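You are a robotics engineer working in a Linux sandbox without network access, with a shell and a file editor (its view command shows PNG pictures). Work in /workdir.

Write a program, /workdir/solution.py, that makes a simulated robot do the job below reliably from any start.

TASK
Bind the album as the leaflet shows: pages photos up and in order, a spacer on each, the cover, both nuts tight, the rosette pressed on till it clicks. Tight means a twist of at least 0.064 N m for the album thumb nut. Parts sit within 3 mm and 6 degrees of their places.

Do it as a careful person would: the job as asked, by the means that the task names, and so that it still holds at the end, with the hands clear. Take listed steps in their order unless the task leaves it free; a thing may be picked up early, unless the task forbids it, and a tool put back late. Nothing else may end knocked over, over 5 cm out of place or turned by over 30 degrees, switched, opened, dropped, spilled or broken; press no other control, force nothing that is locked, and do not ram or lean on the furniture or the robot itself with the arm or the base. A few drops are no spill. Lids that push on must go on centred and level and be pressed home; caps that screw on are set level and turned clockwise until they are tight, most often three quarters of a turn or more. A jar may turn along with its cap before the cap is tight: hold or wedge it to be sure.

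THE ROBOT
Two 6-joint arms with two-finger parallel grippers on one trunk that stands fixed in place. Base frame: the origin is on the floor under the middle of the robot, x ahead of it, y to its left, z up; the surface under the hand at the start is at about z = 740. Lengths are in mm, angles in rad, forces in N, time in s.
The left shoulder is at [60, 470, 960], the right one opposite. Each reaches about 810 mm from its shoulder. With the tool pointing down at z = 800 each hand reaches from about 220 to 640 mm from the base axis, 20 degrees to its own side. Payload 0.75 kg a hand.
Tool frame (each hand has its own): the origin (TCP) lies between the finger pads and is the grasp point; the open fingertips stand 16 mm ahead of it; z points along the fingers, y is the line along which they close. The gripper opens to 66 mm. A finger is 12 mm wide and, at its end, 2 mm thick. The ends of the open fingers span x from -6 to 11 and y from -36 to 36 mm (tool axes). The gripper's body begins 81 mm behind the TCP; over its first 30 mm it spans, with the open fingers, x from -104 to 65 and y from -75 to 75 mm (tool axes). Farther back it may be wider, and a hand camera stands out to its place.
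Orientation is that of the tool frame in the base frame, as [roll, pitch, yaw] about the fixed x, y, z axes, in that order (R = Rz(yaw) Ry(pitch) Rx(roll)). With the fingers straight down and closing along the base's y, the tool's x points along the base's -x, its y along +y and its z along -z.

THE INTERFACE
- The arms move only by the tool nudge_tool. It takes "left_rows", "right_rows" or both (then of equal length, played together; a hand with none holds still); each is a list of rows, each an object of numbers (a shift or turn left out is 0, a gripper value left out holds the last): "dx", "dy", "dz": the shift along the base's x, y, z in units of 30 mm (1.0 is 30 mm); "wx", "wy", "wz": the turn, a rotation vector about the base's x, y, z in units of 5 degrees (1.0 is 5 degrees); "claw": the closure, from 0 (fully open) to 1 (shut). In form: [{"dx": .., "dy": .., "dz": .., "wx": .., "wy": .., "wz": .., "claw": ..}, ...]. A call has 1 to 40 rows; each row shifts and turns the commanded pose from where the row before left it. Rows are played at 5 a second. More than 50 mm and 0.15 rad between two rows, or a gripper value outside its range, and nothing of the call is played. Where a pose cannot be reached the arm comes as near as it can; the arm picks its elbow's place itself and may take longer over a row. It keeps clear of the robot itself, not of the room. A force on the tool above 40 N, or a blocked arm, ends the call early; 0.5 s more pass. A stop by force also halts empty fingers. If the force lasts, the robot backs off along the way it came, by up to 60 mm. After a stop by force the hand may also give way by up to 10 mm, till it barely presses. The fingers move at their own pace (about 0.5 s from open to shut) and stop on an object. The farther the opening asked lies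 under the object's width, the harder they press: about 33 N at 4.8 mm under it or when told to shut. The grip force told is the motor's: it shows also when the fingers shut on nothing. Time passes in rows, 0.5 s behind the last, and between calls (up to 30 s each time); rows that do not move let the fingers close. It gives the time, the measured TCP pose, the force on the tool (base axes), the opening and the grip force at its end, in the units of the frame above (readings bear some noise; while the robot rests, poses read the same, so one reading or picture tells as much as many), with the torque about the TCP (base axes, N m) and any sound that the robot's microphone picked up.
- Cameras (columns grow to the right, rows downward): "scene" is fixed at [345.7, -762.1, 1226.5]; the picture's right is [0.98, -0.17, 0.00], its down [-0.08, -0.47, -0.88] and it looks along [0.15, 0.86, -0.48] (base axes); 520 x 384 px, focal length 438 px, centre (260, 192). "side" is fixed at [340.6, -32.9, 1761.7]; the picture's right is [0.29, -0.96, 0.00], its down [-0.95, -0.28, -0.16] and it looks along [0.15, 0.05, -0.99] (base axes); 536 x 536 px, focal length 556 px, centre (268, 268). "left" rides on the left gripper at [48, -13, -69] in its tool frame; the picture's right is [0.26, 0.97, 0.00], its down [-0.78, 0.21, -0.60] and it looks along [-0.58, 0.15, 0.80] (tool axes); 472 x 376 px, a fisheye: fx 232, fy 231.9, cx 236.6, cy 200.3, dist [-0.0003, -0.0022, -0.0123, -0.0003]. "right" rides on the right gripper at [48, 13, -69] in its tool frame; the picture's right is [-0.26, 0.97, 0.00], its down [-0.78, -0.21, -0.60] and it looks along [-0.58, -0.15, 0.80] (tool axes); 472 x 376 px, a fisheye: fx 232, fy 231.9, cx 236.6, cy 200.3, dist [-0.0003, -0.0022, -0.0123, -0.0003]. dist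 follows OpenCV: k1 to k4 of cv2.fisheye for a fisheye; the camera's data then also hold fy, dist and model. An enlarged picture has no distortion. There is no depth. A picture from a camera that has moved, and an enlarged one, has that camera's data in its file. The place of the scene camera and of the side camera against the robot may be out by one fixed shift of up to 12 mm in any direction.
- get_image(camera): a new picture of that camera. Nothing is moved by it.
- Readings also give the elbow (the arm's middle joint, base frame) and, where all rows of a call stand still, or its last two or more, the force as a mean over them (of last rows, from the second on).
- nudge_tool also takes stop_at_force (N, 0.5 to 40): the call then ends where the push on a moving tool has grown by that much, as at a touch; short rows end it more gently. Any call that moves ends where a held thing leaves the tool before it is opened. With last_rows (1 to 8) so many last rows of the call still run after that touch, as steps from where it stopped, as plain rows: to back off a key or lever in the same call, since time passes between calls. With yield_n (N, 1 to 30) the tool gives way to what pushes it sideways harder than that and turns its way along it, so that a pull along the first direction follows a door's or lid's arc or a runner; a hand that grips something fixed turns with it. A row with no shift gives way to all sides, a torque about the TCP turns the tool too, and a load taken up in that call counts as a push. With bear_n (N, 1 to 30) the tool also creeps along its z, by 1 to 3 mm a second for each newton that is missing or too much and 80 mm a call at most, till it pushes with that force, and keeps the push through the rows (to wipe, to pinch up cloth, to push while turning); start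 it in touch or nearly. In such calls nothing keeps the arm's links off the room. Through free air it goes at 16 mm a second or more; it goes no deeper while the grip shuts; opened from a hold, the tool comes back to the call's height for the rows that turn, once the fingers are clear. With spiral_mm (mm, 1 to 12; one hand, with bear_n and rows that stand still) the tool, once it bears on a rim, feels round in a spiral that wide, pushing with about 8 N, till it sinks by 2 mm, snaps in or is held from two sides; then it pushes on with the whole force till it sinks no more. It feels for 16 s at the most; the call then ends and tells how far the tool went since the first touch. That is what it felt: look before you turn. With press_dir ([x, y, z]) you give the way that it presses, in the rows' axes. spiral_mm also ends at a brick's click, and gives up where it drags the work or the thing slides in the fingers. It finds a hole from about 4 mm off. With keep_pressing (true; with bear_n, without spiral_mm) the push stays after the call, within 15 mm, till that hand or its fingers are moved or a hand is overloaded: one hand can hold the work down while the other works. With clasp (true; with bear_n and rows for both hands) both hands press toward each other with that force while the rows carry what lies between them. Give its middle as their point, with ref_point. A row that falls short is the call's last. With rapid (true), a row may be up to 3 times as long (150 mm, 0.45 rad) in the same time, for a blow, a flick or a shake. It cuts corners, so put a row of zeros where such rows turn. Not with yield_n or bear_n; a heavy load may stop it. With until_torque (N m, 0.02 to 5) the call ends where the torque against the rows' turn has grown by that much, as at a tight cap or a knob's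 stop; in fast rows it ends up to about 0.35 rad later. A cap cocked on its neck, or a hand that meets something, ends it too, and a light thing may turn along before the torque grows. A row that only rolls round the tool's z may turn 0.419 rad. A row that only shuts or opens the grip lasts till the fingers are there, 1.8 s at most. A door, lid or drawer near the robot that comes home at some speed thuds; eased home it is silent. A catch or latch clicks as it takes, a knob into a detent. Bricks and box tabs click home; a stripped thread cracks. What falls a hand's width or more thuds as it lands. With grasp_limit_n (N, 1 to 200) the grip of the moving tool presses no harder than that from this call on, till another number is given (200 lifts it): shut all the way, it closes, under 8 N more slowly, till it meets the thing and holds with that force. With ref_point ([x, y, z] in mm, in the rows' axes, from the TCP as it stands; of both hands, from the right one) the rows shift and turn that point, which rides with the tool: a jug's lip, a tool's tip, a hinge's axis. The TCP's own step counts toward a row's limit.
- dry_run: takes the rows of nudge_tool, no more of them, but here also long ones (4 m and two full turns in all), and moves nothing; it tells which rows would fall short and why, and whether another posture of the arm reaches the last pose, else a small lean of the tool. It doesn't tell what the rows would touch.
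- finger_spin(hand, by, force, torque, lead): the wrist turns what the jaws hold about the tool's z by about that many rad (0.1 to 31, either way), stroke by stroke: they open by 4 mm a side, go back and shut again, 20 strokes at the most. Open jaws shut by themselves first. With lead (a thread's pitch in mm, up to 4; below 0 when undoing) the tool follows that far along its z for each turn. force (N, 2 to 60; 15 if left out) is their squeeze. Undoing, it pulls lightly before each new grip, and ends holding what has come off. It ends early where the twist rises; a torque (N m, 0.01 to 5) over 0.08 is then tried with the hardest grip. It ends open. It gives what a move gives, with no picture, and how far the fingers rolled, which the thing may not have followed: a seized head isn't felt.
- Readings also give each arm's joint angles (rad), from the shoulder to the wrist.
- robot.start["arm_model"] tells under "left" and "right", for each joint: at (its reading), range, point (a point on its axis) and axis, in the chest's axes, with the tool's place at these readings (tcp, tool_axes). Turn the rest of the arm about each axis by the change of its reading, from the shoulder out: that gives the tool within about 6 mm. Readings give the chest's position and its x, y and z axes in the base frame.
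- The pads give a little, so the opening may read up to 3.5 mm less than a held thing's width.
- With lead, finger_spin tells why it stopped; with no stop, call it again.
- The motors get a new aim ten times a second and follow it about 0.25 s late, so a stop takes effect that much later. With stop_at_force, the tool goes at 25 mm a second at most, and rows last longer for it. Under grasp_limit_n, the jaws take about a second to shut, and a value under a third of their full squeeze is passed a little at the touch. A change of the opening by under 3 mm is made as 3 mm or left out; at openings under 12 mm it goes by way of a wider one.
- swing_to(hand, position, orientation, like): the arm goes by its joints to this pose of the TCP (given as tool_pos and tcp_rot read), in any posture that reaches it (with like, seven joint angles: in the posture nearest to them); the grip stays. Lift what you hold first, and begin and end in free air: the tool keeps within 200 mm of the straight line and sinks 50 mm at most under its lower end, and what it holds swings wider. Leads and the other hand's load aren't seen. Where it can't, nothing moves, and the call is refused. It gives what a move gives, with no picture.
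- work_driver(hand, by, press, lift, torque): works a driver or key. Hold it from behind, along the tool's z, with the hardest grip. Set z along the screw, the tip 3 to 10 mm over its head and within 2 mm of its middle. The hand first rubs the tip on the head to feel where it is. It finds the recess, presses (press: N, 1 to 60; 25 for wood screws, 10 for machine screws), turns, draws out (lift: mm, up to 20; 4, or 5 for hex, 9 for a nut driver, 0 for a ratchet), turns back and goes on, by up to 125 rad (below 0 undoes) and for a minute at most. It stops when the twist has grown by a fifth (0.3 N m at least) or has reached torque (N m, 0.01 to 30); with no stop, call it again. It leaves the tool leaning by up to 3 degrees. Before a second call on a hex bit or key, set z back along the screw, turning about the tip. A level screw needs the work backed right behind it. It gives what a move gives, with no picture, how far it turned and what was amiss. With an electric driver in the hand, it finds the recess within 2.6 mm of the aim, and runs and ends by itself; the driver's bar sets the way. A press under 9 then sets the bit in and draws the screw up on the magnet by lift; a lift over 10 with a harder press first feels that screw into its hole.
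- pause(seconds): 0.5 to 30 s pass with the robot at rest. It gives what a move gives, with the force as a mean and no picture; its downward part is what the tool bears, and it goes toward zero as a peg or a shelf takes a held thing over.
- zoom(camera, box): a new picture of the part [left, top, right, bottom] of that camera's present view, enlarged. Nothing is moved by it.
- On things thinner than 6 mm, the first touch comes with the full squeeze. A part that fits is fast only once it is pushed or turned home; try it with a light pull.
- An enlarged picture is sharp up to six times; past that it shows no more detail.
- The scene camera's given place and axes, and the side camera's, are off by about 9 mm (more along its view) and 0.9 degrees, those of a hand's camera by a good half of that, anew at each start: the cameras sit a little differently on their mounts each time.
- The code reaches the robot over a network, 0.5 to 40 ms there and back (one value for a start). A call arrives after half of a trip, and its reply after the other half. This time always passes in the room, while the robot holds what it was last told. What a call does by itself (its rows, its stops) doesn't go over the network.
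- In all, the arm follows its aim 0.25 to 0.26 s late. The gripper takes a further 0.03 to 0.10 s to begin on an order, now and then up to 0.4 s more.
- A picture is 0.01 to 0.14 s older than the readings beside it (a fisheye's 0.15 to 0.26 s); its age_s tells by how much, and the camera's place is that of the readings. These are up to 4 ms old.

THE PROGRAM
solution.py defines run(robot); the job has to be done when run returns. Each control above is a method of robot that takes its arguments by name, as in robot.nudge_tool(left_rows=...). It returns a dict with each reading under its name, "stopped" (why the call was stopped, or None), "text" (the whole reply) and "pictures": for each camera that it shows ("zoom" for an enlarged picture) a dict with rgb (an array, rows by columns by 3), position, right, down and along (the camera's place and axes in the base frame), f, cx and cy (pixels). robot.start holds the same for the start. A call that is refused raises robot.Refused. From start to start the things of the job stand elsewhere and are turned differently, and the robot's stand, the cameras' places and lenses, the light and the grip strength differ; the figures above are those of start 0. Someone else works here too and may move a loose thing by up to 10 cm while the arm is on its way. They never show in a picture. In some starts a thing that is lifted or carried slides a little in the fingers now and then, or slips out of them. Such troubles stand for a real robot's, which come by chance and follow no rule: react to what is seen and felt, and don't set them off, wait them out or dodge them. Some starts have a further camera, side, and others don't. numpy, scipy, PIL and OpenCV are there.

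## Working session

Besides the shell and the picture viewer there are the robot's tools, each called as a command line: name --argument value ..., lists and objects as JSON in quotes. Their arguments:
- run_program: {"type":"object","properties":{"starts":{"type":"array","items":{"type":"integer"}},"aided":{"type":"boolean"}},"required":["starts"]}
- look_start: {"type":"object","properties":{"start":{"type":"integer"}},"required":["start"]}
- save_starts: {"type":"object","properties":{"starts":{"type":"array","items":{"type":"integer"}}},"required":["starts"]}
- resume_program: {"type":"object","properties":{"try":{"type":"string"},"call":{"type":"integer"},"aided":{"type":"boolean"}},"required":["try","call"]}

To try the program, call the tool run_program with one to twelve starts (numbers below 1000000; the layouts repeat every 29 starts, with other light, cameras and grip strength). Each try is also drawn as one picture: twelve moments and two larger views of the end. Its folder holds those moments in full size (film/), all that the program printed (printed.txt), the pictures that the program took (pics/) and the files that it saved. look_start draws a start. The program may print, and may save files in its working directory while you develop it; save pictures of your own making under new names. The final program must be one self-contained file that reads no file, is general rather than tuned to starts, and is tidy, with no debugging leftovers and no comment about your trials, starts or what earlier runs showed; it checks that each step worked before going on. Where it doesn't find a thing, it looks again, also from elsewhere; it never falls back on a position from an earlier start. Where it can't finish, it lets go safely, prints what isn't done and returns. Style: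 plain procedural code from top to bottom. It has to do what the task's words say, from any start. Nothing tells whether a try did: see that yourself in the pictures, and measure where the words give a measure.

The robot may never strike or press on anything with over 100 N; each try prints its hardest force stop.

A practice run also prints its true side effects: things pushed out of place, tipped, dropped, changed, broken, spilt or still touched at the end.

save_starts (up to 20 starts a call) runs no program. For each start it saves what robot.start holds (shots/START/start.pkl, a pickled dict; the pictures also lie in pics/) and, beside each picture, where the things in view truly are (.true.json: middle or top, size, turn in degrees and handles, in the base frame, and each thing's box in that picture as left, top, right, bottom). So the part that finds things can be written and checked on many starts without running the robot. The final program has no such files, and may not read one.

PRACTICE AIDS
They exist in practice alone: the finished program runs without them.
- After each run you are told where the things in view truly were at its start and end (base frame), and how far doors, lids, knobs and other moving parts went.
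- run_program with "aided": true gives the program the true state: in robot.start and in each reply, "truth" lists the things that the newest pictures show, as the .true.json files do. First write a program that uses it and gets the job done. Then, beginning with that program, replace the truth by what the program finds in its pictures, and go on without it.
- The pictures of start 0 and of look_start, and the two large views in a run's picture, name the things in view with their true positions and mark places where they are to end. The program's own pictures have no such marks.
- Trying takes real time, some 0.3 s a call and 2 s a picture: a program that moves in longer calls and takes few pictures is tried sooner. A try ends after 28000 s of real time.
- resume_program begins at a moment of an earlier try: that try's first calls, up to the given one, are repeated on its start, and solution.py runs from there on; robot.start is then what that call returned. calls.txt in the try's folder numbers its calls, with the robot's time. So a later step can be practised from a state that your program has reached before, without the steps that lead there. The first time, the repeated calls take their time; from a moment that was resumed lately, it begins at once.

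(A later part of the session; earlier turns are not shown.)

```bash
cd /workdir && sed -n 334,346p a_core.py; cat b_see.py
```

```text
def grip(arm, opening, limit=200):
    claw = float(np.clip(1 - opening / 66, 0, 1))
    return note(world.robot.nudge_tool(**{arm.name + '_rows': [{'claw': claw}, {}]}, grasp_limit_n=limit))


def feel_friction(arm):
    """Feels each joint's dead band by coming to one posture from both sides."""
    middle = arm.q
    for way in (1, -1, 1, -1):
        far = middle - way * np.array([12, 45, -30, 15, 15, 15]) / 1000
        follow(arm, spaced(arm, [arm.q, far], 25) + spaced(arm, [far, middle], 10))


# ---------------------------------------------------------- finding things

COLOURS = {'red': (190, 46, 58), 'cream': (214, 197, 160), 'green': (102, 135, 87), 'pink': (222, 150, 152),
           'blue': (62, 86, 130), 'tan': (200, 162, 110), 'grey': (62, 56, 50)}


def circle(x, y, z, radius, count):
    angles = np.linspace(0, 2 * np.pi, count, endpoint=False)
    out = np.stack([np.cos(angles), np.sin(angles), 0 * angles], -1)
    return [x, y, z] + radius * out, np.cross(UP, out)


def card(half, thick, zones, bumps=(), holes_y=20, turns=1, squeeze=20, depth=5.5):
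    """A flat part: x runs along it, y toward its spine, z up from its underside.

    Zones are (colour, extent, extent of the photos in it); bumps are (middle, half sizes, top)."""
    x, y = half
    lines = segments(*[((-s * (x - 4), -s * y, thick), (s * (x - 4), -s * y, thick), 4) for s in (1, -1)],
                     *[((s * x, -s * (y - 2), thick), (s * x, s * (y - 2), thick), 2) for s in (1, -1)])
    holes = [circle(side * POST_X, holes_y, thick, 2.9, 10) for side in (1, -1) if holes_y is not None]
    return SimpleNamespace(half=np.array(half, float), thick=thick, blocks=[((0, 0), half, thick), *bumps], round=False,
                           zones=zones, edges=[np.concatenate(part) for part in zip(lines, *holes)], slack=1,
                           holes_y=holes_y, turns=turns, squeeze=squeeze, depths=(depth, 0),
                           offsets=(0, -12, -24, -34, 12, 24, 34))


def disc(radius, height, colour, slack, depth, *rims):
    """A round part, with rims as (radius, height)."""
    half = np.array([radius, radius], float)
    return SimpleNamespace(half=half, thick=rims[0][1], blocks=[((0, 0), half, height)], round=True,
                           zones=[(colour, (radius, -radius, radius), None)], slack=slack,
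                           edges=[np.concatenate(part) for part in zip(*(circle(0, 0, z, r, 40) for r, z in rims))],
                           holes_y=None, turns=48, squeeze=15, depths=(depth,),
                           offsets=(0, -0.33 * radius, -0.6 * radius))


def page(colour):
    return card((60, 28), 2, [(colour, (60, -28, 28), (46, -21.5, 7))], [((0, -7.25), (46, 14.25), 5)])


KINDS = {colour + ' page': page(colour) for colour in PAGE_ORDER} | {
    'spacer': card((60, 8), 3, [('tan', (60, -8, 8), None)], holes_y=0, turns=2, squeeze=28, depth=3),
    'front cover': card((61, 29), 3, [('red', (61, 10.5, 29), None), ('grey', (61, -29, 10.5), None)],
                        [((0, STUD_Y), (2.5, 2.5), 8)], squeeze=26),
    'back cover': card((61, 29), 3, [('grey', (61, -29, 29), None)],
                       [((side * POST_X, POST_Y), (2.5, 2.5), POST_TOP) for side in (1, -1)], holes_y=None),
    'nut': disc(9, 11.5, 'brass', 1, -2.5, (8.3, 11.5)),
    'rosette': disc(15, 12, 'red', 1.8, -1.5, (14.7, 6), (5.3, 10.5))}
FALLEN_NUT = SimpleNamespace(half=np.array([6.0, 9.0]), thick=18, blocks=[((0, 0), (6, 9), 18)], round=False,
                             holes_y=None, turns=1, squeeze=15, depths=(-2,), offsets=(0,))
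ON_EDGE = frame(rot([1.45, 0, 0]), [0, 1.5, 8])


def underside(kind):
    """Points all over the underside of a kind of thing."""
    return np.mgrid[-1:1:41j, -1:1:15j, 0:1].reshape(3, -1).T * np.r_[kind.half, 0]


def lowest_corner(kind, pose):
    points = apply(pose, underside(kind))
    return points[points[:, 2].argmin()]


def ground_under(place):
    return 0.0 if (abs(place[:2]) < BOARD_HALF).all() else TABLE


def likeness(view, rgb, colour, on_board=np.False_):
    """How much each pixel looks like a colour, in light or in shade. On the board, glare counts as brass."""
    if colour == 'brass':
        red, green, blue = np.moveaxis(rgb, -1, 0)
        yellow = np.clip(((2 * green - red - blue) / (green + 40) - 0.08) / 0.08, 0, 1) * (red > 0.97 * green)
        glare = (green > 0.95 * red) & (green > 190) | (green > 0.96 * view.white[1])
        return np.maximum(yellow, on_board & glare)
    ratio = np.log((np.maximum(rgb, 0) + 3) / np.add(COLOURS[colour], 3))
    level = ratio.mean(-1)
    hue = np.linalg.norm(ratio - level[..., None], axis=-1) / (0.33 if colour in ('red', 'blue') else 0.17)
    own = np.exp(-hue ** 4) * (level > (-0.95 if colour == 'cream' else -1.4)) * (level < 0.5)
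    if colour == 'tan':
        level = np.nan_to_num(level, nan=-3)
        own *= ~on_board | (level - ndimage.grey_opening(level, 13) > 0.22)
    return own


def stencil(kind, zone, yaw):
    """Weights that add up a colour inside a zone of a part and take off that around it."""
    reach = (np.hypot(*kind.half) + 8) // PIXEL * PIXEL
    u, v = np.mgrid[-reach:reach + 1:PIXEL, -reach:reach + 1:PIXEL]
    x, y = u * np.cos(yaw) + v * np.sin(yaw), v * np.cos(yaw) - u * np.sin(yaw)

    def outside(half, low, high):
        return np.hypot(x, y) - half if kind.round else np.maximum(abs(x) - half, np.maximum(low - y, y - high))

    distance = outside(*zone[1])
    if zone[2]:
        distance = np.maximum(distance, -outside(*zone[2]))
    inner, outer = np.clip(-distance / PIXEL, 0, 1), np.clip(distance / PIXEL, 0, 1) * (distance < 8)
    return (inner / inner.sum() - 1.4 * outer / outer.sum()).astype(np.float32)


def search(view, kind, plane, reach, any_turn=True):
    """Poses near plane, and level with it, at which a view shows a kind of thing: (score, pose), best first."""
    span = (reach + np.hypot(*kind.half) + 8) // PIXEL * PIXEL
    u, v = np.mgrid[-span:span + 1:PIXEL, -span:span + 1:PIXEL]
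    points = np.stack([u, v, 0 * u + kind.thick], -1)
    rgb = sample(cv2.GaussianBlur(view.rgb, (5, 5), 1), view.picture, view.board @ plane, points)
    place, unseen = apply(plane, points), np.isnan(rgb[..., 0])
    on_board = (abs(place[..., :2]) < BOARD_HALF + 3).all(-1) & (place[..., 2] < 16)
    maps = [np.where(unseen, 0.3, likeness(view, rgb, zone[0], on_board)).astype(np.float32) for zone in kind.zones]
    yaws = [0] if kind.round else np.radians(np.arange(0, 360 / kind.turns, 6) if any_turn else np.arange(-8, 9, 4))
    scores = np.array([np.mean([cv2.filter2D(own, -1, stencil(kind, zone, yaw))
                                for own, zone in zip(maps, kind.zones)], 0) for yaw in yaws])
    best, found = scores.max(0) * (np.hypot(u, v) <= reach), []
    while best.max() > 0.3 and len(found) < 8:
        at = np.unravel_index(best.argmax(), best.shape)
        pose = flat(u[at], v[at], 0, yaws[scores[(slice(None), *at)].argmax()])
        found.append((best[at], plane @ pose))
        best[(abs(apply(inv(pose), points)[..., :2]) < 1.6 * kind.half + 4).all(-1)] = 0
    return found


def specks(view, place, reach):
    """Poses all round each small dark spot on the table near a place, as a nut's top may glare as white as that."""
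    points = np.moveaxis(np.mgrid[-reach:reach:PIXEL, -reach:reach:PIXEL, 8:9][..., 0], 0, -1) + np.r_[place[:2], TABLE]
    blue = np.nan_to_num(sample(view.rgb, view.picture, view.board, points)[..., 2])
    table = ndimage.grey_closing(blue, 19)
    beside = (abs(points[..., :2]) > BOARD_HALF).any(-1) & (points[..., 0] < BOARD_HALF[0])
    labels, count = ndimage.label(ndimage.binary_erosion((table > 120) & (blue > 0), iterations=2)
                                  & beside & (blue < 0.8 * table))
    spots = [points[labels == label] for label in range(1, count + 1)]
    return [flat(*(spot.mean(0) + step)[:2], TABLE) for spot in spots if len(spot) > 6 and np.ptp(spot, 0).max() < 40
            for radius, steps in ((0, 1), (6, 6), (12, 12)) for step in circle(0, 0, 0, radius, steps)[0]]


def contrast(view, kind):
    """The image to look for edges in. For flat parts hue counts most, as prints and shadows change little of it."""
    image = np.log(np.maximum(view.rgb, 0) + 25)
    return image if kind.round else 4 * image - 3 * image.mean(2, keepdims=True)


def edge_strength(view, image, kind, poses):
    """The mean contrast across a thing's edges, for each of some poses."""
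    points, along = kind.edges
    spots = np.array([points + np.cross(along, UP) * side + along * step for side in (-1, 1) for step in (-0.7, 0.7)])
    values = sample(image, view.picture, view.board, np.array([apply(pose, spots) for pose in poses]))
    strength = np.minimum(np.linalg.norm(values[:, 2:].mean(1) - values[:, :2].mean(1), axis=-1), 0.6)
    return np.nansum(strength, 1) / (np.isfinite(strength).sum(1) + 1)


def fit_edges(view, image, kind, pose, lift, tilt):
    """Fits a thing's edges, its height free by about lift mm and its tilt by tilt rad.

    Returns the pose and the share of the edges in view that lie where they should; glare may hide part of a rim."""
    points, along = kind.edges
    across, guess = np.cross(along, UP), np.zeros(7)
    spread = np.diag(np.r_[4, 4, lift, np.broadcast_to(tilt, 2), 1e-4 if kind.round else 0.06, 0.2] ** 2)

    def pose_of(p):
        return view.board @ pose @ frame(rot(p[3:6]) * np.r_[1 + p[6] / kind.half, 1], p[:3])

    for reach in (4, 2.5, 1.5, 1.2):
        offsets = np.arange(-reach, reach + 0.01, 0.2)
        values = profiles(image, view.picture, pose_of(guess), points, along, across, offsets, 0.8)
        seen = np.isfinite(values).all((1, 2))
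        slope = np.linalg.norm(ndimage.gaussian_filter1d(values, 1.5, axis=1, order=1, mode='nearest'), axis=-1)
        offset, height = peaks(slope * np.exp(-0.3 * (offsets / reach) ** 2), offsets)
        ok = seen & (height > (0.015 if kind.round else 0.02))
        if ok.sum() < 10:
            return pose, 0
        guess, _, miss = fit_lines(view.picture, pose_of, np.zeros(7), spread, guess, points[ok], along[ok],
                                   (points + across * offset[:, None])[ok], 0.5)
    shown = max(ok.sum(), 0.6 * seen.sum()) if kind.round else seen.sum()
    return pose @ frame(rot(guess[3:6]), guess[:3]), (abs(miss) < kind.slack).sum() / shown


def refine(view, kind, guesses, lift, tilt, slide=12):
    """Fits of a thing's edges from some guesses, best first: (pose, quality). A flat part may be slide mm off."""
    image, fits = contrast(view, kind), []
    for guess in guesses:
        if not kind.round:
            slid = [guess @ flat(x, 0, 0) for x in range(-slide, slide + 1)]
            guess = slid[edge_strength(view, image, kind, slid).argmax()]
        fits.append(fit_edges(view, image, kind, guess, lift, tilt))
    return sorted(fits, key=lambda fit: -edge_strength(view, image, kind, [fit[0]])[0] * fit[1])


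def colour_share(view, kind, pose, colour, extent, but=None):
    """How much of what shows of a zone of a flat part has a colour."""
    half, low, high = extent
    points = np.moveaxis(np.mgrid[2 - half:half - 1:2, low + 2:high - 1:1, kind.thick:kind.thick + 1][..., 0], 0, -1)
    rgb = sample(cv2.GaussianBlur(view.rgb, (5, 5), 1), view.picture, view.board @ pose, points)
    x, y = points[..., 0], points[..., 1]
    shown = np.isfinite(rgb[..., 0]) & ((abs(x) > but[0] + 3) | (y < but[1] - 3) | (y > but[2] + 3) if but else True)
    return ((likeness(view, rgb, colour) > 0.3) & shown).sum() / (shown.sum() + 1)


def rings(view, pose, radii, height):
    """The colours on some rings round a pose."""
    points = np.array([circle(0, 0, height, radius, 32)[0] for radius in radii])
    return sample(view.rgb, view.picture, view.board @ pose, points)


def is_sound(view, kind, pose, quality):
    """Whether a fit can be trusted: edges where they should be, the right colours, above ground, photos up."""
    if quality < 0.8:
        return False
    if kind is KINDS['nut']:
        on_board = (abs(pose[:2, 3]) < BOARD_HALF - 25).all()
        top, around = rings(view, pose, (2, 4, 6), 11.5), rings(view, pose, (13, 15), 11.5)
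        return (np.mean((likeness(view, top, 'brass', np.True_) > 0.3) | (top[..., 1] > 175) & ~on_board)
                - np.mean(likeness(view, around, 'brass', on_board) > 0.3)) > 0.78
    if kind is KINDS['rosette']:
        pearl, petals, around = (np.mean(likeness(view, rings(view, pose, radii, height), 'red') > 0.3)
                                 for radii, height in (((1, 2.5), 11.5), ((9, 11, 13), 6), ((19, 21), 6)))
        return pearl < 0.3 and petals > 0.6 and around < 0.45
    corner = lowest_corner(kind, pose)
    return (corner[2] > ground_under(corner) - 8
            and all(colour_share(view, kind, pose, *zone) > 0.72 for zone in kind.zones)
            and all(colour_share(view, kind, pose, colour, photos) < 0.6 for colour, _, photos in kind.zones if photos))


def find_brass(view, place):
    """The middle of the tip of a post or of the stud, looked for near a place: (place, score)."""
    plane = flat(*place)
    camera = inv(view.board @ plane)[:3, 3]
    points = np.moveaxis(np.mgrid[-12:12.1:0.2, -12:12.1:0.2, 0:1][..., 0], 0, -1)
    red, green, blue = np.moveaxis(sample(view.rgb, view.picture, view.board @ plane, points), -1, 0) + 8
    glare = ndimage.binary_dilation((green > 205) & (green > 0.96 * red) & (green > 1.05 * blue), iterations=4)
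    brass = np.maximum(np.clip((green / blue - 1.45) / 0.35, 0, 1), glare)
    patch = points[25:-25, 25:-25, :2]
    distances = [np.linalg.norm(patch - camera[:2] * depth / (camera[2] + depth), axis=-1) - radius
                 for depth, radius in [(0, 1.8)] + [(depth, 2.4) for depth in range(2, 20)]]
    inner, outer = np.min(distances[:4], 0) < 0, (np.min(distances[:4], 0) < 1.5) & (np.min(distances, 0) > 0)
    weights = (inner / inner.sum() - outer / outer.sum()).astype(np.float32)
    scores = cv2.matchTemplate(np.nan_to_num(brass, nan=0.2).astype(np.float32), weights, cv2.TM_CCORR)
    at = np.unravel_index(scores.argmax(), scores.shape)
    return apply(plane, np.r_[(np.array(at) - 25) * 0.2, 0]), scores[at]


def find_fallen_nut(view, place):
    """The pose of a nut that lies on its side near a place, x toward its narrow foot; None if there is none."""
    plane, points = flat(*place), np.moveaxis(np.mgrid[-24:24.1:0.25, -24:24.1:0.25, 9:10][..., 0], 0, -1)
    rgb = sample(view.rgb, view.picture, view.board @ plane, points)
    brass = (likeness(view, rgb, 'brass', np.bool_(place[2] >= 0)) > 0.5) | (rgb[..., 1] + 8 > 1.9 * (rgb[..., 2] + 8))
    solid = ndimage.binary_fill_holes(ndimage.binary_closing(brass, iterations=3)).astype(np.uint8)
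    labels, count = ndimage.label(cv2.morphologyEx(solid, cv2.MORPH_OPEN, cv2.getStructuringElement(2, (25, 25))))
    if not count:
        return None
    spots = points[labels == np.bincount(labels[labels > 0]).argmax()][:, :2]
    spreads, axes = np.linalg.eigh(np.cov(spots.T))
    foot = axes[:, 0] * np.sign(stats.skew(spots @ axes[:, 0]))
    if 130 < len(spots) / 16 < 255: print('  fallen?', len(spots) / 16, np.sqrt(spreads).round(1), stats.skew(spots @ foot).round(2), foot.round(2), spots.mean(0).round(1))
    if 150 < len(spots) / 16 < 245 and spreads[0] < 0.66 * spreads[1] and stats.skew(spots @ foot) > 0.035:
        return plane @ flat(*spots.mean(0), 0, np.arctan2(foot[1], foot[0]))
    return None
```

```bash
cd /workdir && cat c_plan.py
```

```text
# ---------------------------------------------------------------- planning

def base_pose(arm):
    """Pose of the robot's base in the board's frame."""
    return frame(rot(arm.calib[3:6]), arm.calib[:3])


def floor_under(place, margin=-1):
    """Height of the album, widened by a margin, the board or the table, whichever lies under a place."""
    if world.album is not None and (abs(apply(inv(world.album), place)[:2]) < KINDS['back cover'].half + margin).all():
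        return world.stack
    return ground_under(place)


def obstacles(but, loose=True):
    """Boxes (poses, half sizes, tops) round all that is known to be there, but for one thing or all loose ones."""
    boxes = world.fixtures + [(np.eye(4), BOARD_HALF, 0), (np.eye(4), 9 * BOARD_HALF, TABLE)]
    boxes += [(thing.pose @ flat(*middle, 0), half, thing.pose[2, 3] + top) for thing in world.things
              if thing is not but and thing.pose is not None and (loose or thing.bound)
              for middle, half, top in thing.kind.blocks]
    poses, halves, tops = zip(*boxes)
    return np.array([inv(pose) for pose in poses]), np.array(halves), np.array(tops)


def depths_in(points, boxes):
    """For each box and point: how far the point is inside the box's sides, and how far under its top."""
    poses, halves, tops = boxes
    local = points @ poses[:, :2, :3].transpose(0, 2, 1) + poses[:, None, :2, 3]
    inside = halves[:, None] - abs(local)
    return np.minimum(inside[..., 0], inside[..., 1]), tops[:, None] - points[:, 2]


def intrusion(points, boxes, margin):
    """How deep points reach into the boxes, widened by a margin."""
    inside, under = depths_in(points, boxes)
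    return max(np.minimum(inside + margin, 3 * under).max(), 0)


def shortfall(points, boxes, margin):
    """How far points have to rise to be above the boxes, widened by a margin."""
    inside, under = depths_in(points, boxes)
    return under[inside > -margin].max()


@functools.cache
def hand_points(opening):
    """Points all over the fingers and the gripper's body."""
    corners = np.reshape(finger_points(opening, [0, 4, 8, 13, 19, 26, 34, 43, 53, 65, 80]), (-1, 4, 3))
    body = [[x, y, -95] for x in range(-104, 66, 13) for y in (-22, -11, 0, 11, 22)] + [[-20, 75, -95], [-20, -75, -95]]
    return np.concatenate([np.linspace(corners[:, :2], corners[:, :1:-1], 5).reshape(-1, 3), body])


def lowest_finger(tip):
    return apply(tip, [[-4.9, 0, 0], [4.9, 0, 0]])[:, 2].min()


def crowding(arm, tip, opening, boxes):
    """What speaks against a pose for how deep the hand would reach into things. Off the board's sides is a wall."""
    points = apply(tip, hand_points(opening))
    free = np.maximum(BOARD_HALF + (10, 60), abs(tip[:2, 3]) + 26)
    beyond = np.max([points[:, 0] - free[0], abs(points[:, 1]) - free[1], base_pose(arm)[0, 3] + 228 - points[:, 0]], 0)
    return max(intrusion(points, boxes, 4), np.minimum(beyond, 92 - points[:, 2]).max()) ** 2 / 2


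def strain(arm, tip):
    """How awkward a pose is for an arm; infinite where the arm cannot take it."""
    q = joints_for(arm, tip)
    room = np.minimum(q - arm.limits[:, 0], arm.limits[:, 1] - q)
    if room[1] < 0.025 or room[2] < 0.2 or room[[3, 5]].min() < 0.1 or q[4] < 0.1:
        return np.inf
    return (max(0.2 - room[1], 0) / 0.08) ** 2 + (max(0.35 - q[4], 0) / 0.12) ** 2 + (q[5] > 0)


def effort(arm, tip, opening, boxes):
    cost = strain(arm, tip)
    return cost if cost == np.inf else cost + crowding(arm, tip, opening, boxes)


def cheapest(options):
    """Of some tuples, the one that begins with the least cost."""
    return min(options, key=lambda option: option[0])


def carrying_heights(arm, path):
    """Heights of the fingertips along a path of postures at which hand and load pass over everything."""
    load = apply(arm.held, underside(world.in_hand.kind))
    points, boxes = np.concatenate([hand_points(round(arm.opening)), load]), obstacles(world.in_hand)
    heights = [tip[2, 3] + shortfall(apply(tip, points), boxes, 22) + 12 for tip in (tip_pose(arm, q) for q in path)]
    return np.maximum(ndimage.maximum_filter1d(heights, 3), 18)


def round_grasp(post, yaw, lean):
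    """Where the fingertips go to turn a nut on a post."""
    dip = 4.9 * np.sin(np.radians(lean))
    return flat(*post[:2], POST_TOP - 2.5, yaw) @ leaning([1.2 * dip, 0, dip], 0, lean)


def stroke_yaws(arm, post, lean, first=141, span=282):
    """The easiest clockwise run of yaws, an eighth of a turn at most, for a hand round a post: (cost, yaws).

    It lies within a span from a first yaw on, in degrees."""
    yaws = np.radians(first - np.arange(0, span + 1, 3))
    strains = np.array([strain(arm, round_grasp(post, yaw, lean)) for yaw in yaws])
    strains = np.maximum(strains, 4 * strains - 6.6)
    return cheapest((100 / count - 6 + strains[at:at + count].max() + 0.2 * abs(yaws[at]), yaws[at:at + count])
                    for count in range(6, 17) for at in range(len(yaws) - count + 1))


def opening_for(kind):
    return min(2 * kind.half[1] + (14 if kind.round else 10), 66)


def grasp_level(kind, pose, hold):
    """How far above a thing's underside the fingertips end: as deep as the hold asks and the floor allows."""
    if kind.round:
        return -hold.depth
    fingers = apply(pose, [[hold.offset, side * (kind.half[1] + out), 0] for side in (1, -1) for out in (1, 6)])
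    return max(-hold.depth, *((floor_under(place) + 0.3 - place[2]) / pose[2, 2] for place in fingers))


def grasp_pose(kind, pose, hold, short=0):
    """Where the fingertips take a thing that lies at a pose, or so many mm short of that."""
    dip = 4.9 * np.sin(np.radians(hold.lean))
    return pose @ leaning([hold.offset + 0.6 * dip * kind.round, 0, grasp_level(kind, pose, hold) + dip + short],
                          hold.turn, hold.lean)


def holds(kind):
    """The ways to hold a kind of thing, each with what speaks against it."""
    fair = kind.half[0] / 7 if kind.round else 22
    return [SimpleNamespace(lean=lean, offset=offset, turn=turn, depth=depth,
                            cost=((lean - 31) / 14) ** 2 + (max(lean - 37, 0) / 4) ** 2 + (offset / fair) ** 2
                            + 1.5 * (depth != kind.depths[0]))
            for lean in LEANS for offset in kind.offsets for depth in kind.depths
            for turn in ((0, np.pi) if kind.turns == 1 else (0,))]


def hindrance(arm, kind, pose, hold, boxes):
    """What stands in the fingers' way, and how little of a thing's edge they would get."""
    bite = kind.thick - grasp_level(kind, pose, hold)
    return crowding(arm, grasp_pose(kind, pose, hold), opening_for(kind), boxes) + (max(1.5 - bite, 0) / 0.4) ** 2


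def best_turn(arm, kind, pose, hold, boxes=None):
    """Of the poses in which a thing looks the same, the easiest for a hold: (cost, pose)."""
    options = []
    for yaw in np.arange(kind.turns) * 2 * np.pi / kind.turns:
        turned = pose @ flat(0, 0, 0, yaw)
        tip = grasp_pose(kind, turned, hold)
        cost = strain(arm, tip) + 0.2 * abs(heading(tip))
        options.append((cost + hindrance(arm, kind, turned, hold, boxes) if boxes and cost < np.inf else cost, turned))
    return cheapest(options)


def ways_to_take(kind, pose, boxes):
    """All ways to take a thing that lies at a pose: (cost, arm, hold, its pose for that hold)."""
    return [(hold.cost + cost, arm, hold, turned) for arm in world.arms.values() for hold in holds(kind)
            for cost, turned in [best_turn(arm, kind, pose, hold, boxes)]]


def free_spots(kind, boxes):
    """Bare places between the arms where a thing can be put down flat."""
    base, edge, spots = base_pose(world.arms['left']), -BOARD_HALF[0], []
    for yaw in (0,) if kind.round else (0, -0.45, 0.45, -0.9, 0.9):
        length = abs(apply(flat(0, 0, 0, yaw), underside(kind))[:, 0]).max()
        for x in edge + np.array([35, 65, 95, 130, -length - 12, -length - 40]):
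            for y in base[1, 3] + np.arange(-120, 121, 12 if yaw == 0 and not kind.round else 24):
                spot = flat(x, y, 0 if x > edge else TABLE, yaw)
                if intrusion(apply(spot, underside(kind)), boxes, 9) < 0.1:
                    spots.append(spot)
    return spots


def plan(thing, cost_at_goal, set_down):
    """Chooses the arm and the hold for a thing, and a spot to leave it at where one arm cannot do all.

    cost_at_goal(arm, hold) tells how awkward the work with it would be. Returns (cost, arm, hold, pose, spot)."""
    kind, boxes = thing.kind, obstacles(thing)
    takes = ways_to_take(kind, thing.pose, boxes)
    gives = [np.inf if kind.round and hold.offset else cost_at_goal(arm, hold) for _, arm, hold, _ in takes]
    best = cheapest((take[0] + give + 100 * set_down, *take[1:], None) for take, give in zip(takes, gives))
    if best[0] > HANDOVER:
        firsts = sorted(takes, key=lambda take: take[0])[:4]
        seconds = sorted(((give + take[2].cost, *take[1:3]) for take, give in zip(takes, gives)),
                         key=lambda second: second[0])[:4]
        for spot in free_spots(kind, boxes):
            later = HANDOVER + (spot[2, 3] < 0) + min(cost + best_turn(arm, kind, spot, hold, boxes)[0]
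                                                      for cost, arm, hold in seconds)
            for cost, arm, hold, pose in firsts:
                if cost + later < best[0]:
                    put, turned = best_turn(arm, kind, spot, hold, boxes)
                    best = cheapest([best, (cost + later + put, arm, hold, pose, turned)])
    print('  plan', thing.name, round(best[0], 1), best[1].name, list(vars(best[2]).values())[:4], np.degrees(heading(best[3])).round(), None if best[4] is None else (best[4][:3, 3].round(), np.degrees(heading(best[4])).round()), 'hind', round(hindrance(best[1], kind, best[3], best[2], boxes), 1))
    return best


def easiest_spot(arm, thing, hold, tilts):
    """Of the free spots and some ways to leave a thing over them, the easiest for an arm: (cost, pose)."""
    boxes = obstacles(thing)
    poses = [spot @ tilt for spot in free_spots(KINDS[thing.name], boxes) for tilt in tilts]
    tips = [grasp_pose(thing.kind, pose, hold) for pose in poses]
    return cheapest((effort(arm, tip, opening_for(thing.kind), boxes), pose) for tip, pose in zip(tips, poses))


def plan_pinch(thing):
    """Chooses how to take a steeply leaning part by its faces, and where to leave it: (cost, arm, grasp, spot).

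    The grasp is the tool's pose in the part's frame. The part still leans at the spot, and keels over there."""
    kind, boxes, up, steep = thing.kind, obstacles(thing), np.sign(thing.pose[2, 1]), np.radians(52)
    rim = frame(rot([-up * np.pi / 2, 0, 0]), [0, up * max(kind.half[1] - 12, 2), kind.thick / 2])
    grasps = [rim @ leaning([x, 0, 0], turn, lean) for x in (0, -18, 18) for turn in (0, np.pi) for lean in LEANS]
    takes = sorted(((effort(arm, thing.pose @ grasp, 24, boxes) + abs(grasp[0, 3]) / 18, arm, grasp)
                    for arm in world.arms.values() for grasp in grasps), key=lambda take: take[0])[:4]
    middle = kind.half[1] * np.array([0, up * (np.cos(steep) - 1), np.sin(steep)])
    tilt = frame(rot([up * steep, 0, 0]), middle + 3 * UP)
    spots = [spot @ flat(0, 0, 0, yaw) @ tilt for spot in free_spots(kind, boxes) for yaw in (0, np.pi)]
    return cheapest((cost + effort(arm, spot @ grasp, 30, boxes) + np.linalg.norm(gap(thing.pose, spot)[:3]) / 100,
                     arm, grasp, spot) for cost, arm, grasp in takes for spot in spots)


def plan_stroke(kind, edge, way, length, boxes):
    """The easiest level stroke of the fingertips that shoves a point of an edge: (cost, arm, opening, start, end).

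    Two tips side by side steer best. Shut ones, edgewise and tipped forward, get into a narrow gap."""
    ahead, top, best = np.arctan2(way[1], way[0]), edge[2] + kind.thick, (np.inf,)
    hands = [(ahead + turn, 0, kind.half[1], 0) for turn in (0, np.pi)]
    hands += [(yaw, 0, 0, length / 30) for yaw in np.radians(np.arange(-135, 136, 15))]
    hands += [(ahead + turn, 0.55, 0, 1 + length / 30) for turn in (np.pi / 2, -np.pi / 2)]
    for arm, lean, (yaw, roll, opening, cost) in itertools.product(world.arms.values(), (10, 25, 36, 42), hands):
        tip = frame(rot(np.cross(UP, way) * roll), edge) @ leaning([0, 0, 0], yaw, lean)
        tip = raised(tip, max(floor_under(edge), edge[2] - 5) - lowest_finger(tip))
        points = apply(tip, hand_points(opening))
        low = points[(points[:, 2] < top + 0.5) & (np.linalg.norm(points - edge, axis=1) < 70)]
        reach = ((low - edge) @ way).max(initial=0)
        cost += max(strain(arm, flat(*way * run) @ tip) for run in (-reach - 5, length / 2 - reach, length - reach))
        for back, margin in ((reach + 5, 3.5), (2.2 if roll else reach + 1.5, 0.8)) if cost < best[0] else ():
            run = np.linspace(-back, length - reach, length // 8 + 2)[:, None] * way
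            lift = shortfall((points + run[:, None]).reshape(-1, 3), boxes, margin) + 0.3
            start, end = (raised(flat(*step) @ tip, max(lift, 0)) for step in run[[0, -1]])
            slipping = (max(lowest_finger(start) - edge[2] - min(kind.thick, 5) + 1.4, 0) / 0.4) ** 2
            total = cost + 2 / margin + slipping + crowding(arm, end, opening, boxes)
            best = cheapest([best, (total, arm, opening, start, end)])
    return best


def plan_shove(thing):
    """Chooses how to shove a thing to where it is easier to take: (cost, edge, arm, opening, start, end).

    A shove toward the robot is worth a try even where it leads to no good place; one that has failed costs more."""
    kind, boxes, best = thing.kind, obstacles(thing), (np.inf,)
    body, firm = apply(thing.pose, underside(kind)) + 4 * UP, obstacles(thing, loose=False)
    pushes = [(side * np.eye(3)[axis], slide) for side in (1, -1)
              for axis, slides in enumerate([(0,), (0, -20, 20, -45, 45)]) for slide in slides]
    for out, slide in pushes:
        way, edge = thing.pose[:3, :3] @ out * [1, 1, 0], apply(thing.pose, [slide, 0, 0] - out * np.r_[kind.half, 0])
        way, tries = way / np.linalg.norm(way), sum(np.linalg.norm((edge - old)[:2]) < 8 for old in thing.shoves)
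        for length in (12, 24, 40, 60, 85, 110) if abs(slide) < kind.half[0] else ():
            cost = 12 * tries + length / 25 + abs(slide) * (length + 12) / 300
            bump = max(intrusion(body + way * run, firm, 0) for run in range(4, length + 1, 4))
            if bump > intrusion(body, firm, 0) + 1.5 or cost > best[0]:
                break
            level = flat(*(thing.pose[:3, 3] + way * length)[:2], 0, heading(thing.pose))
            height = shortfall(apply(level, underside(kind)), firm, 1)
            cost += min(height - shortfall(level[None, :3, 3], firm, -3), 12) / 1.5
            hope = 30 + 100 * max(way[0] - 0.3, 0) - min(length, 60) / 8
            cost += min(cheapest(ways_to_take(kind, raised(level, height), boxes))[0], hope)
            stroke = plan_stroke(kind, edge, way, length, boxes) if cost < best[0] else (np.inf,)
            best = cheapest([best, (cost + stroke[0], edge, *stroke[1:])])
    return best
```

```bash
cd /workdir && sed -n 1,400p d_work.py
```

```text
# ------------------------------------------------------------ looking round

def park(arm):
    if not arm.parked:
        travel(arm, base_pose(arm) @ leaning([320, arm.side * 290, BOARD_HEIGHT + 110], 0, 5), 100, opening=66)
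        arm.parked = True


def call_up(arm):
    """Gives one arm the whole board."""
    for other in world.arms.values():
        if other is not arm:
            park(other)
    arm.parked = False


def look_from(arm, poses, height=SAFE):
    """A view with open fingers from the first of some poses that the arm takes with ease."""
    call_up(arm)
    travel(arm, min(poses, key=lambda pose: max(strain(arm, pose), 3)), height, opening=66)
    return look(arm)


def look_after_work(arm):
    """A look after work that may have shifted the board; the other arm and the things on the table are told."""
    doubt, before = np.diag(np.r_[2, 2, 0, 0, 0, 0.003, np.zeros(9)] ** 2), base_pose(arm)
    arm.spread = arm.spread + doubt
    view = look(arm)
    drift = base_pose(arm) @ inv(before)
    for other in world.arms.values():
        if other is not arm:
            other.calib = np.r_[gap(np.eye(4), drift @ base_pose(other)), other.calib[6:]]
            other.spread = other.spread + doubt / 8
    for thing in world.things:
        if thing.pose is not None and thing.pose[2, 3] == TABLE:
            thing.pose = flat(*apply(drift, thing.pose[:3, 3])[:2], TABLE, heading(thing.pose))
    return view


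def settled(view, kind, pose):
    """A fitted pose, moved along the line of sight onto what the thing lies on, and level unless clearly not."""
    place, ray = pose[:3, 3], apply(pose, kind.thick * UP) - inv(view.board)[:3, 3]
    if kind.round:
        on_album = floor_under(place + ray * (world.stack - place[2]) / ray[2], 15 if place[2] > 20 else -1) > 0
        for _ in range(2):
            askew = -1 < (abs(place[:2]) - BOARD_HALF).max() < kind.half[0] + 1
            floor = world.stack if on_album else ASKEW if askew else ground_under(place)
            place = place + ray * (floor - place[2]) / ray[2]
        return flat(*place[:2], floor, heading(pose))
    if pose[2, 2] > np.cos(0.07):
        return flat(*place[:2], place[2] if place[2] > floor_under(place) + 2 else floor_under(place), heading(pose))
    corner = lowest_corner(kind, pose)
    lift = min(ground_under(corner) - corner[2], floor_under(corner) - corner[2], key=abs)
    return frame(pose[:3, :3], place + ray * lift / ray[2]) if -3 < lift < 8 else pose


def planes_for(view, kind, anywhere):
    """Where a thing may lie: (plane, reach, count of finds). Anywhere includes on others and against the posts."""
    below = inv(view.board)[:2, 3]
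    if not anywhere:
        return [(flat(*below, 0 if kind.round or kind.holes_y is None else 5), 330, 8)]
    planes, slopes = [(flat(*below, height), 330, 8) for height in (5, 18, 32)], np.arange(0.1, 0.7, 0.15)
    if world.album is not None and not kind.round:
        for y, z, rolls in ((POST_Y, POST_TOP, np.arange(-1.1, 1.1, 0.08)), (-28, world.stack, slopes),
                            (28, world.stack, -slopes)):
            planes += [(world.album @ frame(rot([roll, 0, 0]), [0, y, z]), 60, 1) for roll in rolls]
    return planes


def is_known(view, kind, pose, anywhere):
    """Whether a find is only a thing, or part of a thing, whose place is known."""
    eye = inv(view.board)[:3, 3]
    ray = apply(pose, kind.thick * UP) - eye
    for thing in world.things:
        if thing.pose is not None:
            aside = np.linalg.norm(np.cross(apply(thing.pose, thing.kind.thick * UP) - eye, ray)) / np.linalg.norm(ray)
            alike = thing.kind.round if kind.round else thing.kind is kind and not thing.bound
            inside = (abs(apply(inv(thing.pose), pose[:3, 3])[:2]) < thing.kind.half + 3).all()
            if alike and aside < (13 if kind.round else 9) or inside and not anywhere:
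                return True
    return False


def misses_at(thing, pose):
    """How often a thing could not be taken at a place."""
    return sum(np.linalg.norm(place[:2] - pose[:2, 3]) < 8 for place in thing.misses)


def guesses_for(view, name, anywhere):
    """Poses, on the board or near it, at which a view may show a thing."""
    kind = KINDS[name]
    guesses = [pose for plane, reach, count in planes_for(view, kind, anywhere)
               for score, pose in search(view, kind, plane, reach)[:count] if score > (0.33 if anywhere else 0.4)]
    guesses += specks(view, inv(view.board)[:3, 3], 170) if name == 'nut' else []
    return [pose for pose in guesses if (abs(pose[:2, 3] + (50, 0)) < BOARD_HALF + 130).all()]


def believed(view, thing, pose, quality, anywhere):
    """Where a thing lies if a fit shows it; None if the fit is poor, or shows something else."""
    kind = KINDS[thing.name]
    lying = settled(view, kind, pose)
    if is_known(view, kind, pose, anywhere) or kind.round and misses_at(thing, lying) > 3:
        return None
    if quality > (0.93 if kind.round else 0.86) and is_sound(view, kind, pose, quality):
        return lying
    may_have_fallen = anywhere and thing.name == 'nut' and world.in_hand is not None
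    fallen = find_fallen_nut(view, lying[:3, 3]) if may_have_fallen else None
    return None if fallen is None or is_known(view, kind, fallen, anywhere) else flat(*fallen[:3, 3])


def take_stock(view, anywhere=False):
    """Looks for all things whose place is not known. The round ones come last, as photos can look like them."""
    for name, kind in KINDS.items():
        unplaced = [thing for thing in world.things if thing.pose is None]
        missing = [thing for thing in unplaced if thing.name == name]
        if not missing or kind.round and not all(thing.kind.round for thing in unplaced):
            continue
        lift, tilt = (5, 0.07) if anywhere else (3, 0.03)
        for pose, quality in refine(view, kind, guesses_for(view, name, anywhere), lift, tilt):
            lying = believed(view, missing[0], pose, quality, anywhere) if missing else None
            if lying is not None:
                missing.pop(0).pose = lying
                print('  found', name, anywhere, round(quality, 2), pose[:3, 3].round(1), lying[:3, 3].round(1), np.degrees([heading(pose), np.arccos(min(pose[2, 2], 1))]).round(), truth_of(name))


def survey():
    """Looks from one place after another till every thing has been seen."""
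    rounds = ((0, 0, 160, False), (-30, 90, 150, False), (30, -60, 130, True), (0, 40, 110, True))
    for dx, dy, height, anywhere in rounds:
        for x, y, lean in ((380, 260, 40), (540, 240, 33), (380, -50, 40), (380, -290, 40), (540, -280, 33),
                           (280, -120, 25), (300, -340, 20), (300, 120, 25), (500, -60, 33)):
            if all(thing.pose is not None for thing in world.things):
                return
            arm = world.arms['left' if y > 0 else 'right']
            poses = [base_pose(arm) @ leaning([x + dx, y + dy, BOARD_HEIGHT + height], yaw, lean - less)
                     for yaw in (0, -0.3, -0.6) for less in (0, 10, 20)]
            take_stock(look_from(arm, poses, height), anywhere)
    if any(thing.pose is None for thing in world.things):
        raise Trouble('not found: ' + ', '.join(thing.name for thing in world.things if thing.pose is None))


def look_for(arm, thing):
    """Looks from above for a thing that has fallen or been moved near where the hand is."""
    print('  LOOK FOR', thing.name, tip_pose(arm)[:3, 3].round())
    thing.kind, thing.pose, arm.held = KINDS[thing.name], None, None
    grip(arm, arm.opening + 14)
    place, yaw = tip_pose(arm)[:2, 3], heading(tip_pose(arm))
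    for height in (90, 140):
        if thing.pose is None:
            view = look_from(arm, [leaning(np.r_[place, height], yaw + turn, lean)
                                   for lean in (33, 42) for turn in (0, 0.4, -0.4)], height)
            take_stock(view)
            take_stock(view, anywhere=True)


def sight(view, thing):
    """Finds a thing in a close view. False if it is no longer about where it was."""
    kind, planes = KINDS[thing.name], [raised(thing.pose, lift) for lift in (0, 5, -5)]
    if thing.pose[2, 2] < np.cos(0.05):
        planes += [thing.pose @ frame(rot([roll, 0, 0]), 0) for roll in (0.1, -0.1)]
    guesses = [thing.pose] + [pose for plane in planes for _, pose in search(view, kind, plane, 20, False)[:2]]
    guesses += [thing.pose @ flat(*step) for step in circle(0, 0, 0, 5, 6)[0] if kind.round]
    guesses += specks(view, thing.pose[:3, 3], 36) if thing.name == 'nut' else []
    fits = refine(view, kind, guesses, 3, 0.04)
    pose, quality = next((fit for fit in fits if is_sound(view, kind, *fit)), (None, 0))
    print('  sight', thing.name, round(quality, 2), round(fits[0][1], 2), (gap(thing.pose, fits[0][0] if pose is None else pose) * K).round(1))
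    fallen = find_fallen_nut(view, thing.pose[:3, 3]) if thing.name == 'nut' and quality < 0.9 else None
    if fallen is not None:
        thing.kind, thing.pose = FALLEN_NUT, fallen
    elif pose is not None:
        thing.kind, thing.pose = kind, settled(view, kind, pose)
    return fallen is not None or pose is not None


def has_moved(before, pose):
    return np.linalg.norm(gap(before, pose) * (1, 1, 0.5, 40, 40, 40)) > 7


# ------------------------------------------------------ taking and leaving

def holding(arm, kind):
    return abs(arm.opening - 2 * kind.half[1] + 1) < 4


def pick(arm, thing, hold):
    """Takes a thing if it still lies about as last seen. After a miss it looks from elsewhere and digs deeper."""
    kind, before, misses = thing.kind, thing.pose, misses_at(thing, thing.pose)
    over = grasp_pose(kind, before, hold, 24 + 10 * (misses % 3))
    over = raised(over, max(shortfall(apply(over, hand_points(66)), obstacles(thing), 6) + 5, 0))
    if not sight(look_from(arm, [over]), thing):
        thing.misses.append(before[:3, 3])
        look_for(arm, thing)
        return False
    if thing.kind is not kind or has_moved(before, thing.pose):
        return False
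    goal = grasp_pose(kind, thing.pose, hold)
    grip(arm, opening_for(kind))
    glide(arm, grasp_pose(kind, thing.pose, hold, 8))
    for _ in range(3):
        glide(arm, raised(goal, -min(misses, 1)), 3, free=False)
        miss = gap(tip_pose(arm), goal)
        if miss[2] > -1.3 and np.linalg.norm(miss[:2]) < 2.5:
            break
    if miss[2] > -4 and np.linalg.norm(miss[:2]) < 4.5:
        grip(arm, 0, kind.squeeze)
    print('  pick', thing.name, (miss * K).round(1), (gap(tip_pose(arm), goal) * K).round(1), arm.opening)
    thing.misses.append(thing.pose[:3, 3])
    if thing.name == 'spacer' and 1 < arm.opening < 5:
        thing.pose = flat(*thing.pose[:2, 3], floor_under(thing.pose[:3, 3]), heading(thing.pose)) @ ON_EDGE
    if not holding(arm, kind):
        grip(arm, opening_for(kind))
        return False
    x, _, z = apply(inv(thing.pose @ flat(0, 0, 0, hold.turn)), tip_pose(arm)[:3, 3])
    arm.held = arm.taken = inv(flat(0, 0, 0, hold.turn) @ leaning([x, 0, z], 0, hold.lean))
    arm.hold, world.in_hand = hold, thing
    return True


def measure_hold(arm, thing):
    """Looks how the thing sits in the fingers, where it may have pivoted or slid. False if it is not held properly."""
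    kind = thing.kind
    if not holding(arm, kind):
        return False
    view = world.view = look(arm)
    if kind.round:
        pose, quality = refine(view, kind, [view.tip @ arm.held], 0.3, 0.015)[0]
    else:
        guesses = [view.tip @ frame(rot([0, pivot, 0]), 0) @ arm.held @ flat(0, 0, -slide)
                   for pivot in np.linspace(-0.24, 0.24, 7) for slide in (0, 3, 6)]
        pose, quality = refine(view, kind, guesses, 1, (0.015, 0.03))[0]
    print('  hold', round(quality, 2), (gap(np.eye(4), inv(view.tip @ arm.held) @ pose) * K).round(1), arm.opening)
    if quality < (0.35 if kind.round else 0.74):
        return False
    arm.held = inv(view.tip) @ pose
    return True


def let_go(arm, thing, pose, floor):
    """Lowers the held thing till it is just above a pose, or the fingers just above a floor, and opens them."""
    goal = pose @ inv(arm.held)
    goal = raised(goal, max(floor - lowest_finger(goal), 0) + 1)
    if goal[2, 3] < tip_pose(arm)[2, 3] - 1:
        glide(arm, goal, free=False)
    print('  release', (gap(pose, tip_pose(arm) @ arm.held) * K).round(1))
    grip(arm, min(2 * thing.kind.half[1] + 8, 66))
    arm.held, thing.pose = None, pose


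def put_down(arm, thing, spot):
    """Leaves the held thing at a spot; if it has slipped out, looks where it lies."""
    arm.held = arm.taken
    if holding(arm, thing.kind):
        travel(arm, raised(spot @ inv(arm.held), 14))
    if holding(arm, thing.kind):
        let_go(arm, thing, spot, floor_under(spot[:3, 3]))
        thing.misses = thing.misses[:-1]
    else:
        look_for(arm, thing)


def put_back(arm, thing):
    """Leaves the held thing where it came from or, if that was a poor place, at a free spot."""
    spot = thing.pose
    if spot[2, 2] < 1 or floor_under(spot[:3, 3], 35) > 0:
        turns = [flat(0, 0, 0, yaw) for yaw in np.arange(0, 2 * np.pi, np.pi / 6 if thing.kind.round else np.pi)]
        spot = easiest_spot(arm, thing, arm.hold, turns)[1]
    put_down(arm, thing, spot)


def holes_at_posts(kind, pose):
    """For both holes of a flat part: the height, and the distance from the nearest post."""
    holes = apply(inv(world.album) @ pose, [[side * POST_X, kind.holes_y, 0] for side in (1, -1)])
    return np.array([holes[:, 2], np.hypot(abs(holes[:, 0]) - POST_X, holes[:, 1] - POST_Y)])


def lay_flat(thing):
    """Takes a part that leans steeply by its faces, and lets it keel over on a free spot. False if there is no way."""
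    cost, arm, grasp, spot = plan_pinch(thing)
    print('  PINCH', round(cost, 1), arm.name, spot[:3, 3].round())
    if cost > 30:
        return False
    before = thing.pose @ grasp @ flat(0, 0, -32)
    call_up(arm)
    travel(arm, before, 80, opening=24)
    look(arm)
    glide(arm, thing.pose @ grasp, 4, free=False)
    grip(arm, 0, 15)
    print('  pinched', arm.opening, (gap(thing.pose @ grasp, tip_pose(arm)) * K).round(1), truth_of(thing.name))
    arm.held, world.in_hand = inv(tip_pose(arm)) @ thing.pose, thing
    travel(arm, spot @ inv(arm.held))
    grip(arm, 30)
    arm.held = None
    glide(arm, tip_pose(arm) @ flat(0, 0, -45), 6, free=False)
    look_for(arm, thing)
    return True


def shove(thing, limit):
    """Shoves a thing by an edge to where it is easier to take. False if that costs too much or it hangs on a post."""
    if thing.kind.holes_y is not None and (holes_at_posts(thing.kind, thing.pose).T < (POST_TOP - 2, 3.5)).all(1).any():
        return False
    cost, *stroke = plan_shove(thing)
    if cost > min(limit, 60):
        print('  NO SHOVE', cost)
        return False
    (edge, arm, opening, start, end), before = stroke, thing.pose
    print('  SHOVE', round(cost, 1), arm.name, opening, start[:3, 3].round(1), end[:3, 3].round(1), np.degrees(heading(start)).round())
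    if sight(look_from(arm, [raised(start, max(SAFE - start[2, 3], 0))]), thing) and has_moved(before, thing.pose):
        return True
    thing.shoves.append(edge)
    grip(arm, opening, 10)
    glide(arm, raised(start, 6), 8)
    glide(arm, start, 3, free=False)
    print('  at start', (gap(start, tip_pose(arm)) * K).round(1))
    glide(arm, end, 4, free=False)
    print('  at end', (gap(end, tip_pose(arm)) * K).round(1))
    glide(arm, shifted(tip_pose(arm), np.r_[gap(end, start)[:3] * 0.2 + 4 * UP, 0, 0, 0]), 4, free=False)
    travel(arm, raised(tip_pose(arm), SAFE), opening=66)
    look_after_work(arm)
    look_for(arm, thing)
    return True


def fetch(thing, cost_at_goal):
    """Gets a thing into the hand that is to fit it, and returns that arm.

    Where need be, the thing is first laid flat, shoved free, set on its foot or handed over."""
    tipped = [flat(0, 0, 10, yaw) @ frame(rot([0, 0.7, 0]), 0) @ flat(0, 0, -9) for yaw in np.arange(12) * np.pi / 6]
    for _ in range(16):
        survey()
        kind, misses = thing.kind, misses_at(thing, thing.pose)
        if abs(thing.pose[2, 1]) > (0.6 if kind.half[1] > 20 else 0.8) and lay_flat(thing):
            continue
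        fallen, askew = kind is FALLEN_NUT, kind.round and thing.pose[2, 3] == ASKEW
        cost, arm, hold, thing.pose, spot = plan(
            thing, (lambda arm, hold: easiest_spot(arm, thing, hold, tipped)[0]) if fallen else cost_at_goal, askew)
        trouble = hindrance(arm, kind, thing.pose, hold, obstacles(thing)) if cost < np.inf else cost
        trouble += 8 * max(misses - 1, 0)
        if trouble > 7 and shove(thing, trouble + 5):
            continue
        if cost == np.inf:
            raise Trouble('the %s is out of reach' % thing.name)
        if not pick(arm, thing, hold):
            continue
        if spot is None and not fallen:
            return arm
        put_down(arm, thing, easiest_spot(arm, thing, hold, tipped)[1] if spot is None else spot)
        if spot is None and thing.kind is FALLEN_NUT:
            look_for(arm, thing)
    raise Trouble('the %s could not be picked up' % thing.name)


def lower_onto(arm, thing, goal, depth):
    """Rehearses the way down to just over a pose of the held thing, then goes depth mm past that pose.

    Returns where the thing has got to, or None if it is not held properly. A nut takes hold of its thread
    at a touch, so a round thing that has come close is not lifted again."""
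    bias, close = 0, False
    for height, weight in ((14, 1), (11, 0.5)) if thing.kind.round else ((6, 1),):
        bias += weight * (come_down(arm, raised(goal, height) @ inv(arm.held), bias) - bias)
        print('  above', (gap(goal, tip_pose(arm) @ arm.held) * K).round(1))
        close = thing.kind.round and (tip_pose(arm) @ arm.held)[2, 3] < goal[2, 3] + 2.5
        if close:
            break
    if not measure_hold(arm, thing):
        return None
    if close:
        glide(arm, raised(goal, -depth) @ inv(arm.held), 3, free=False)
    else:
        come_down(arm, raised(goal, 6) @ inv(arm.held), bias, 6 + depth, sway=not thing.kind.round)
    print('  in', (gap(goal, tip_pose(arm) @ arm.held) * K).round(1))
    return tip_pose(arm) @ arm.held if measure_hold(arm, thing) else None


# ---------------------------------------------------------------- the stack

def layer_pose(kind, height):
    """Where a flat part belongs when its underside is at this height."""
    return world.album @ flat(0, POST_Y - kind.holes_y, height)


def post_place(side):
    return apply(world.album, [side * POST_X, POST_Y, POST_TOP])


def at_posts(kind, pose):
    """Of a flat part's two holes: the greater height, and the greater distance from the nearest post."""
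    return holes_at_posts(kind, pose).max(1)


def thread(arm, thing, turn):
    """Brings the held part's holes over the posts and lowers it onto their tips. True once it is on both."""
    kind = thing.kind
    travel(arm, layer_pose(kind, POST_TOP + 16) @ turn @ inv(arm.held))
    for dx, dy in ((0, 0), (0, 0), (0, 0), (0, 0.9), (0, -0.9)):
        goal = flat(dx, dy, 0) @ layer_pose(kind, POST_TOP) @ turn
        if not measure_hold(arm, thing) or strain(arm, goal @ inv(arm.held)) > 20:
            return False
```

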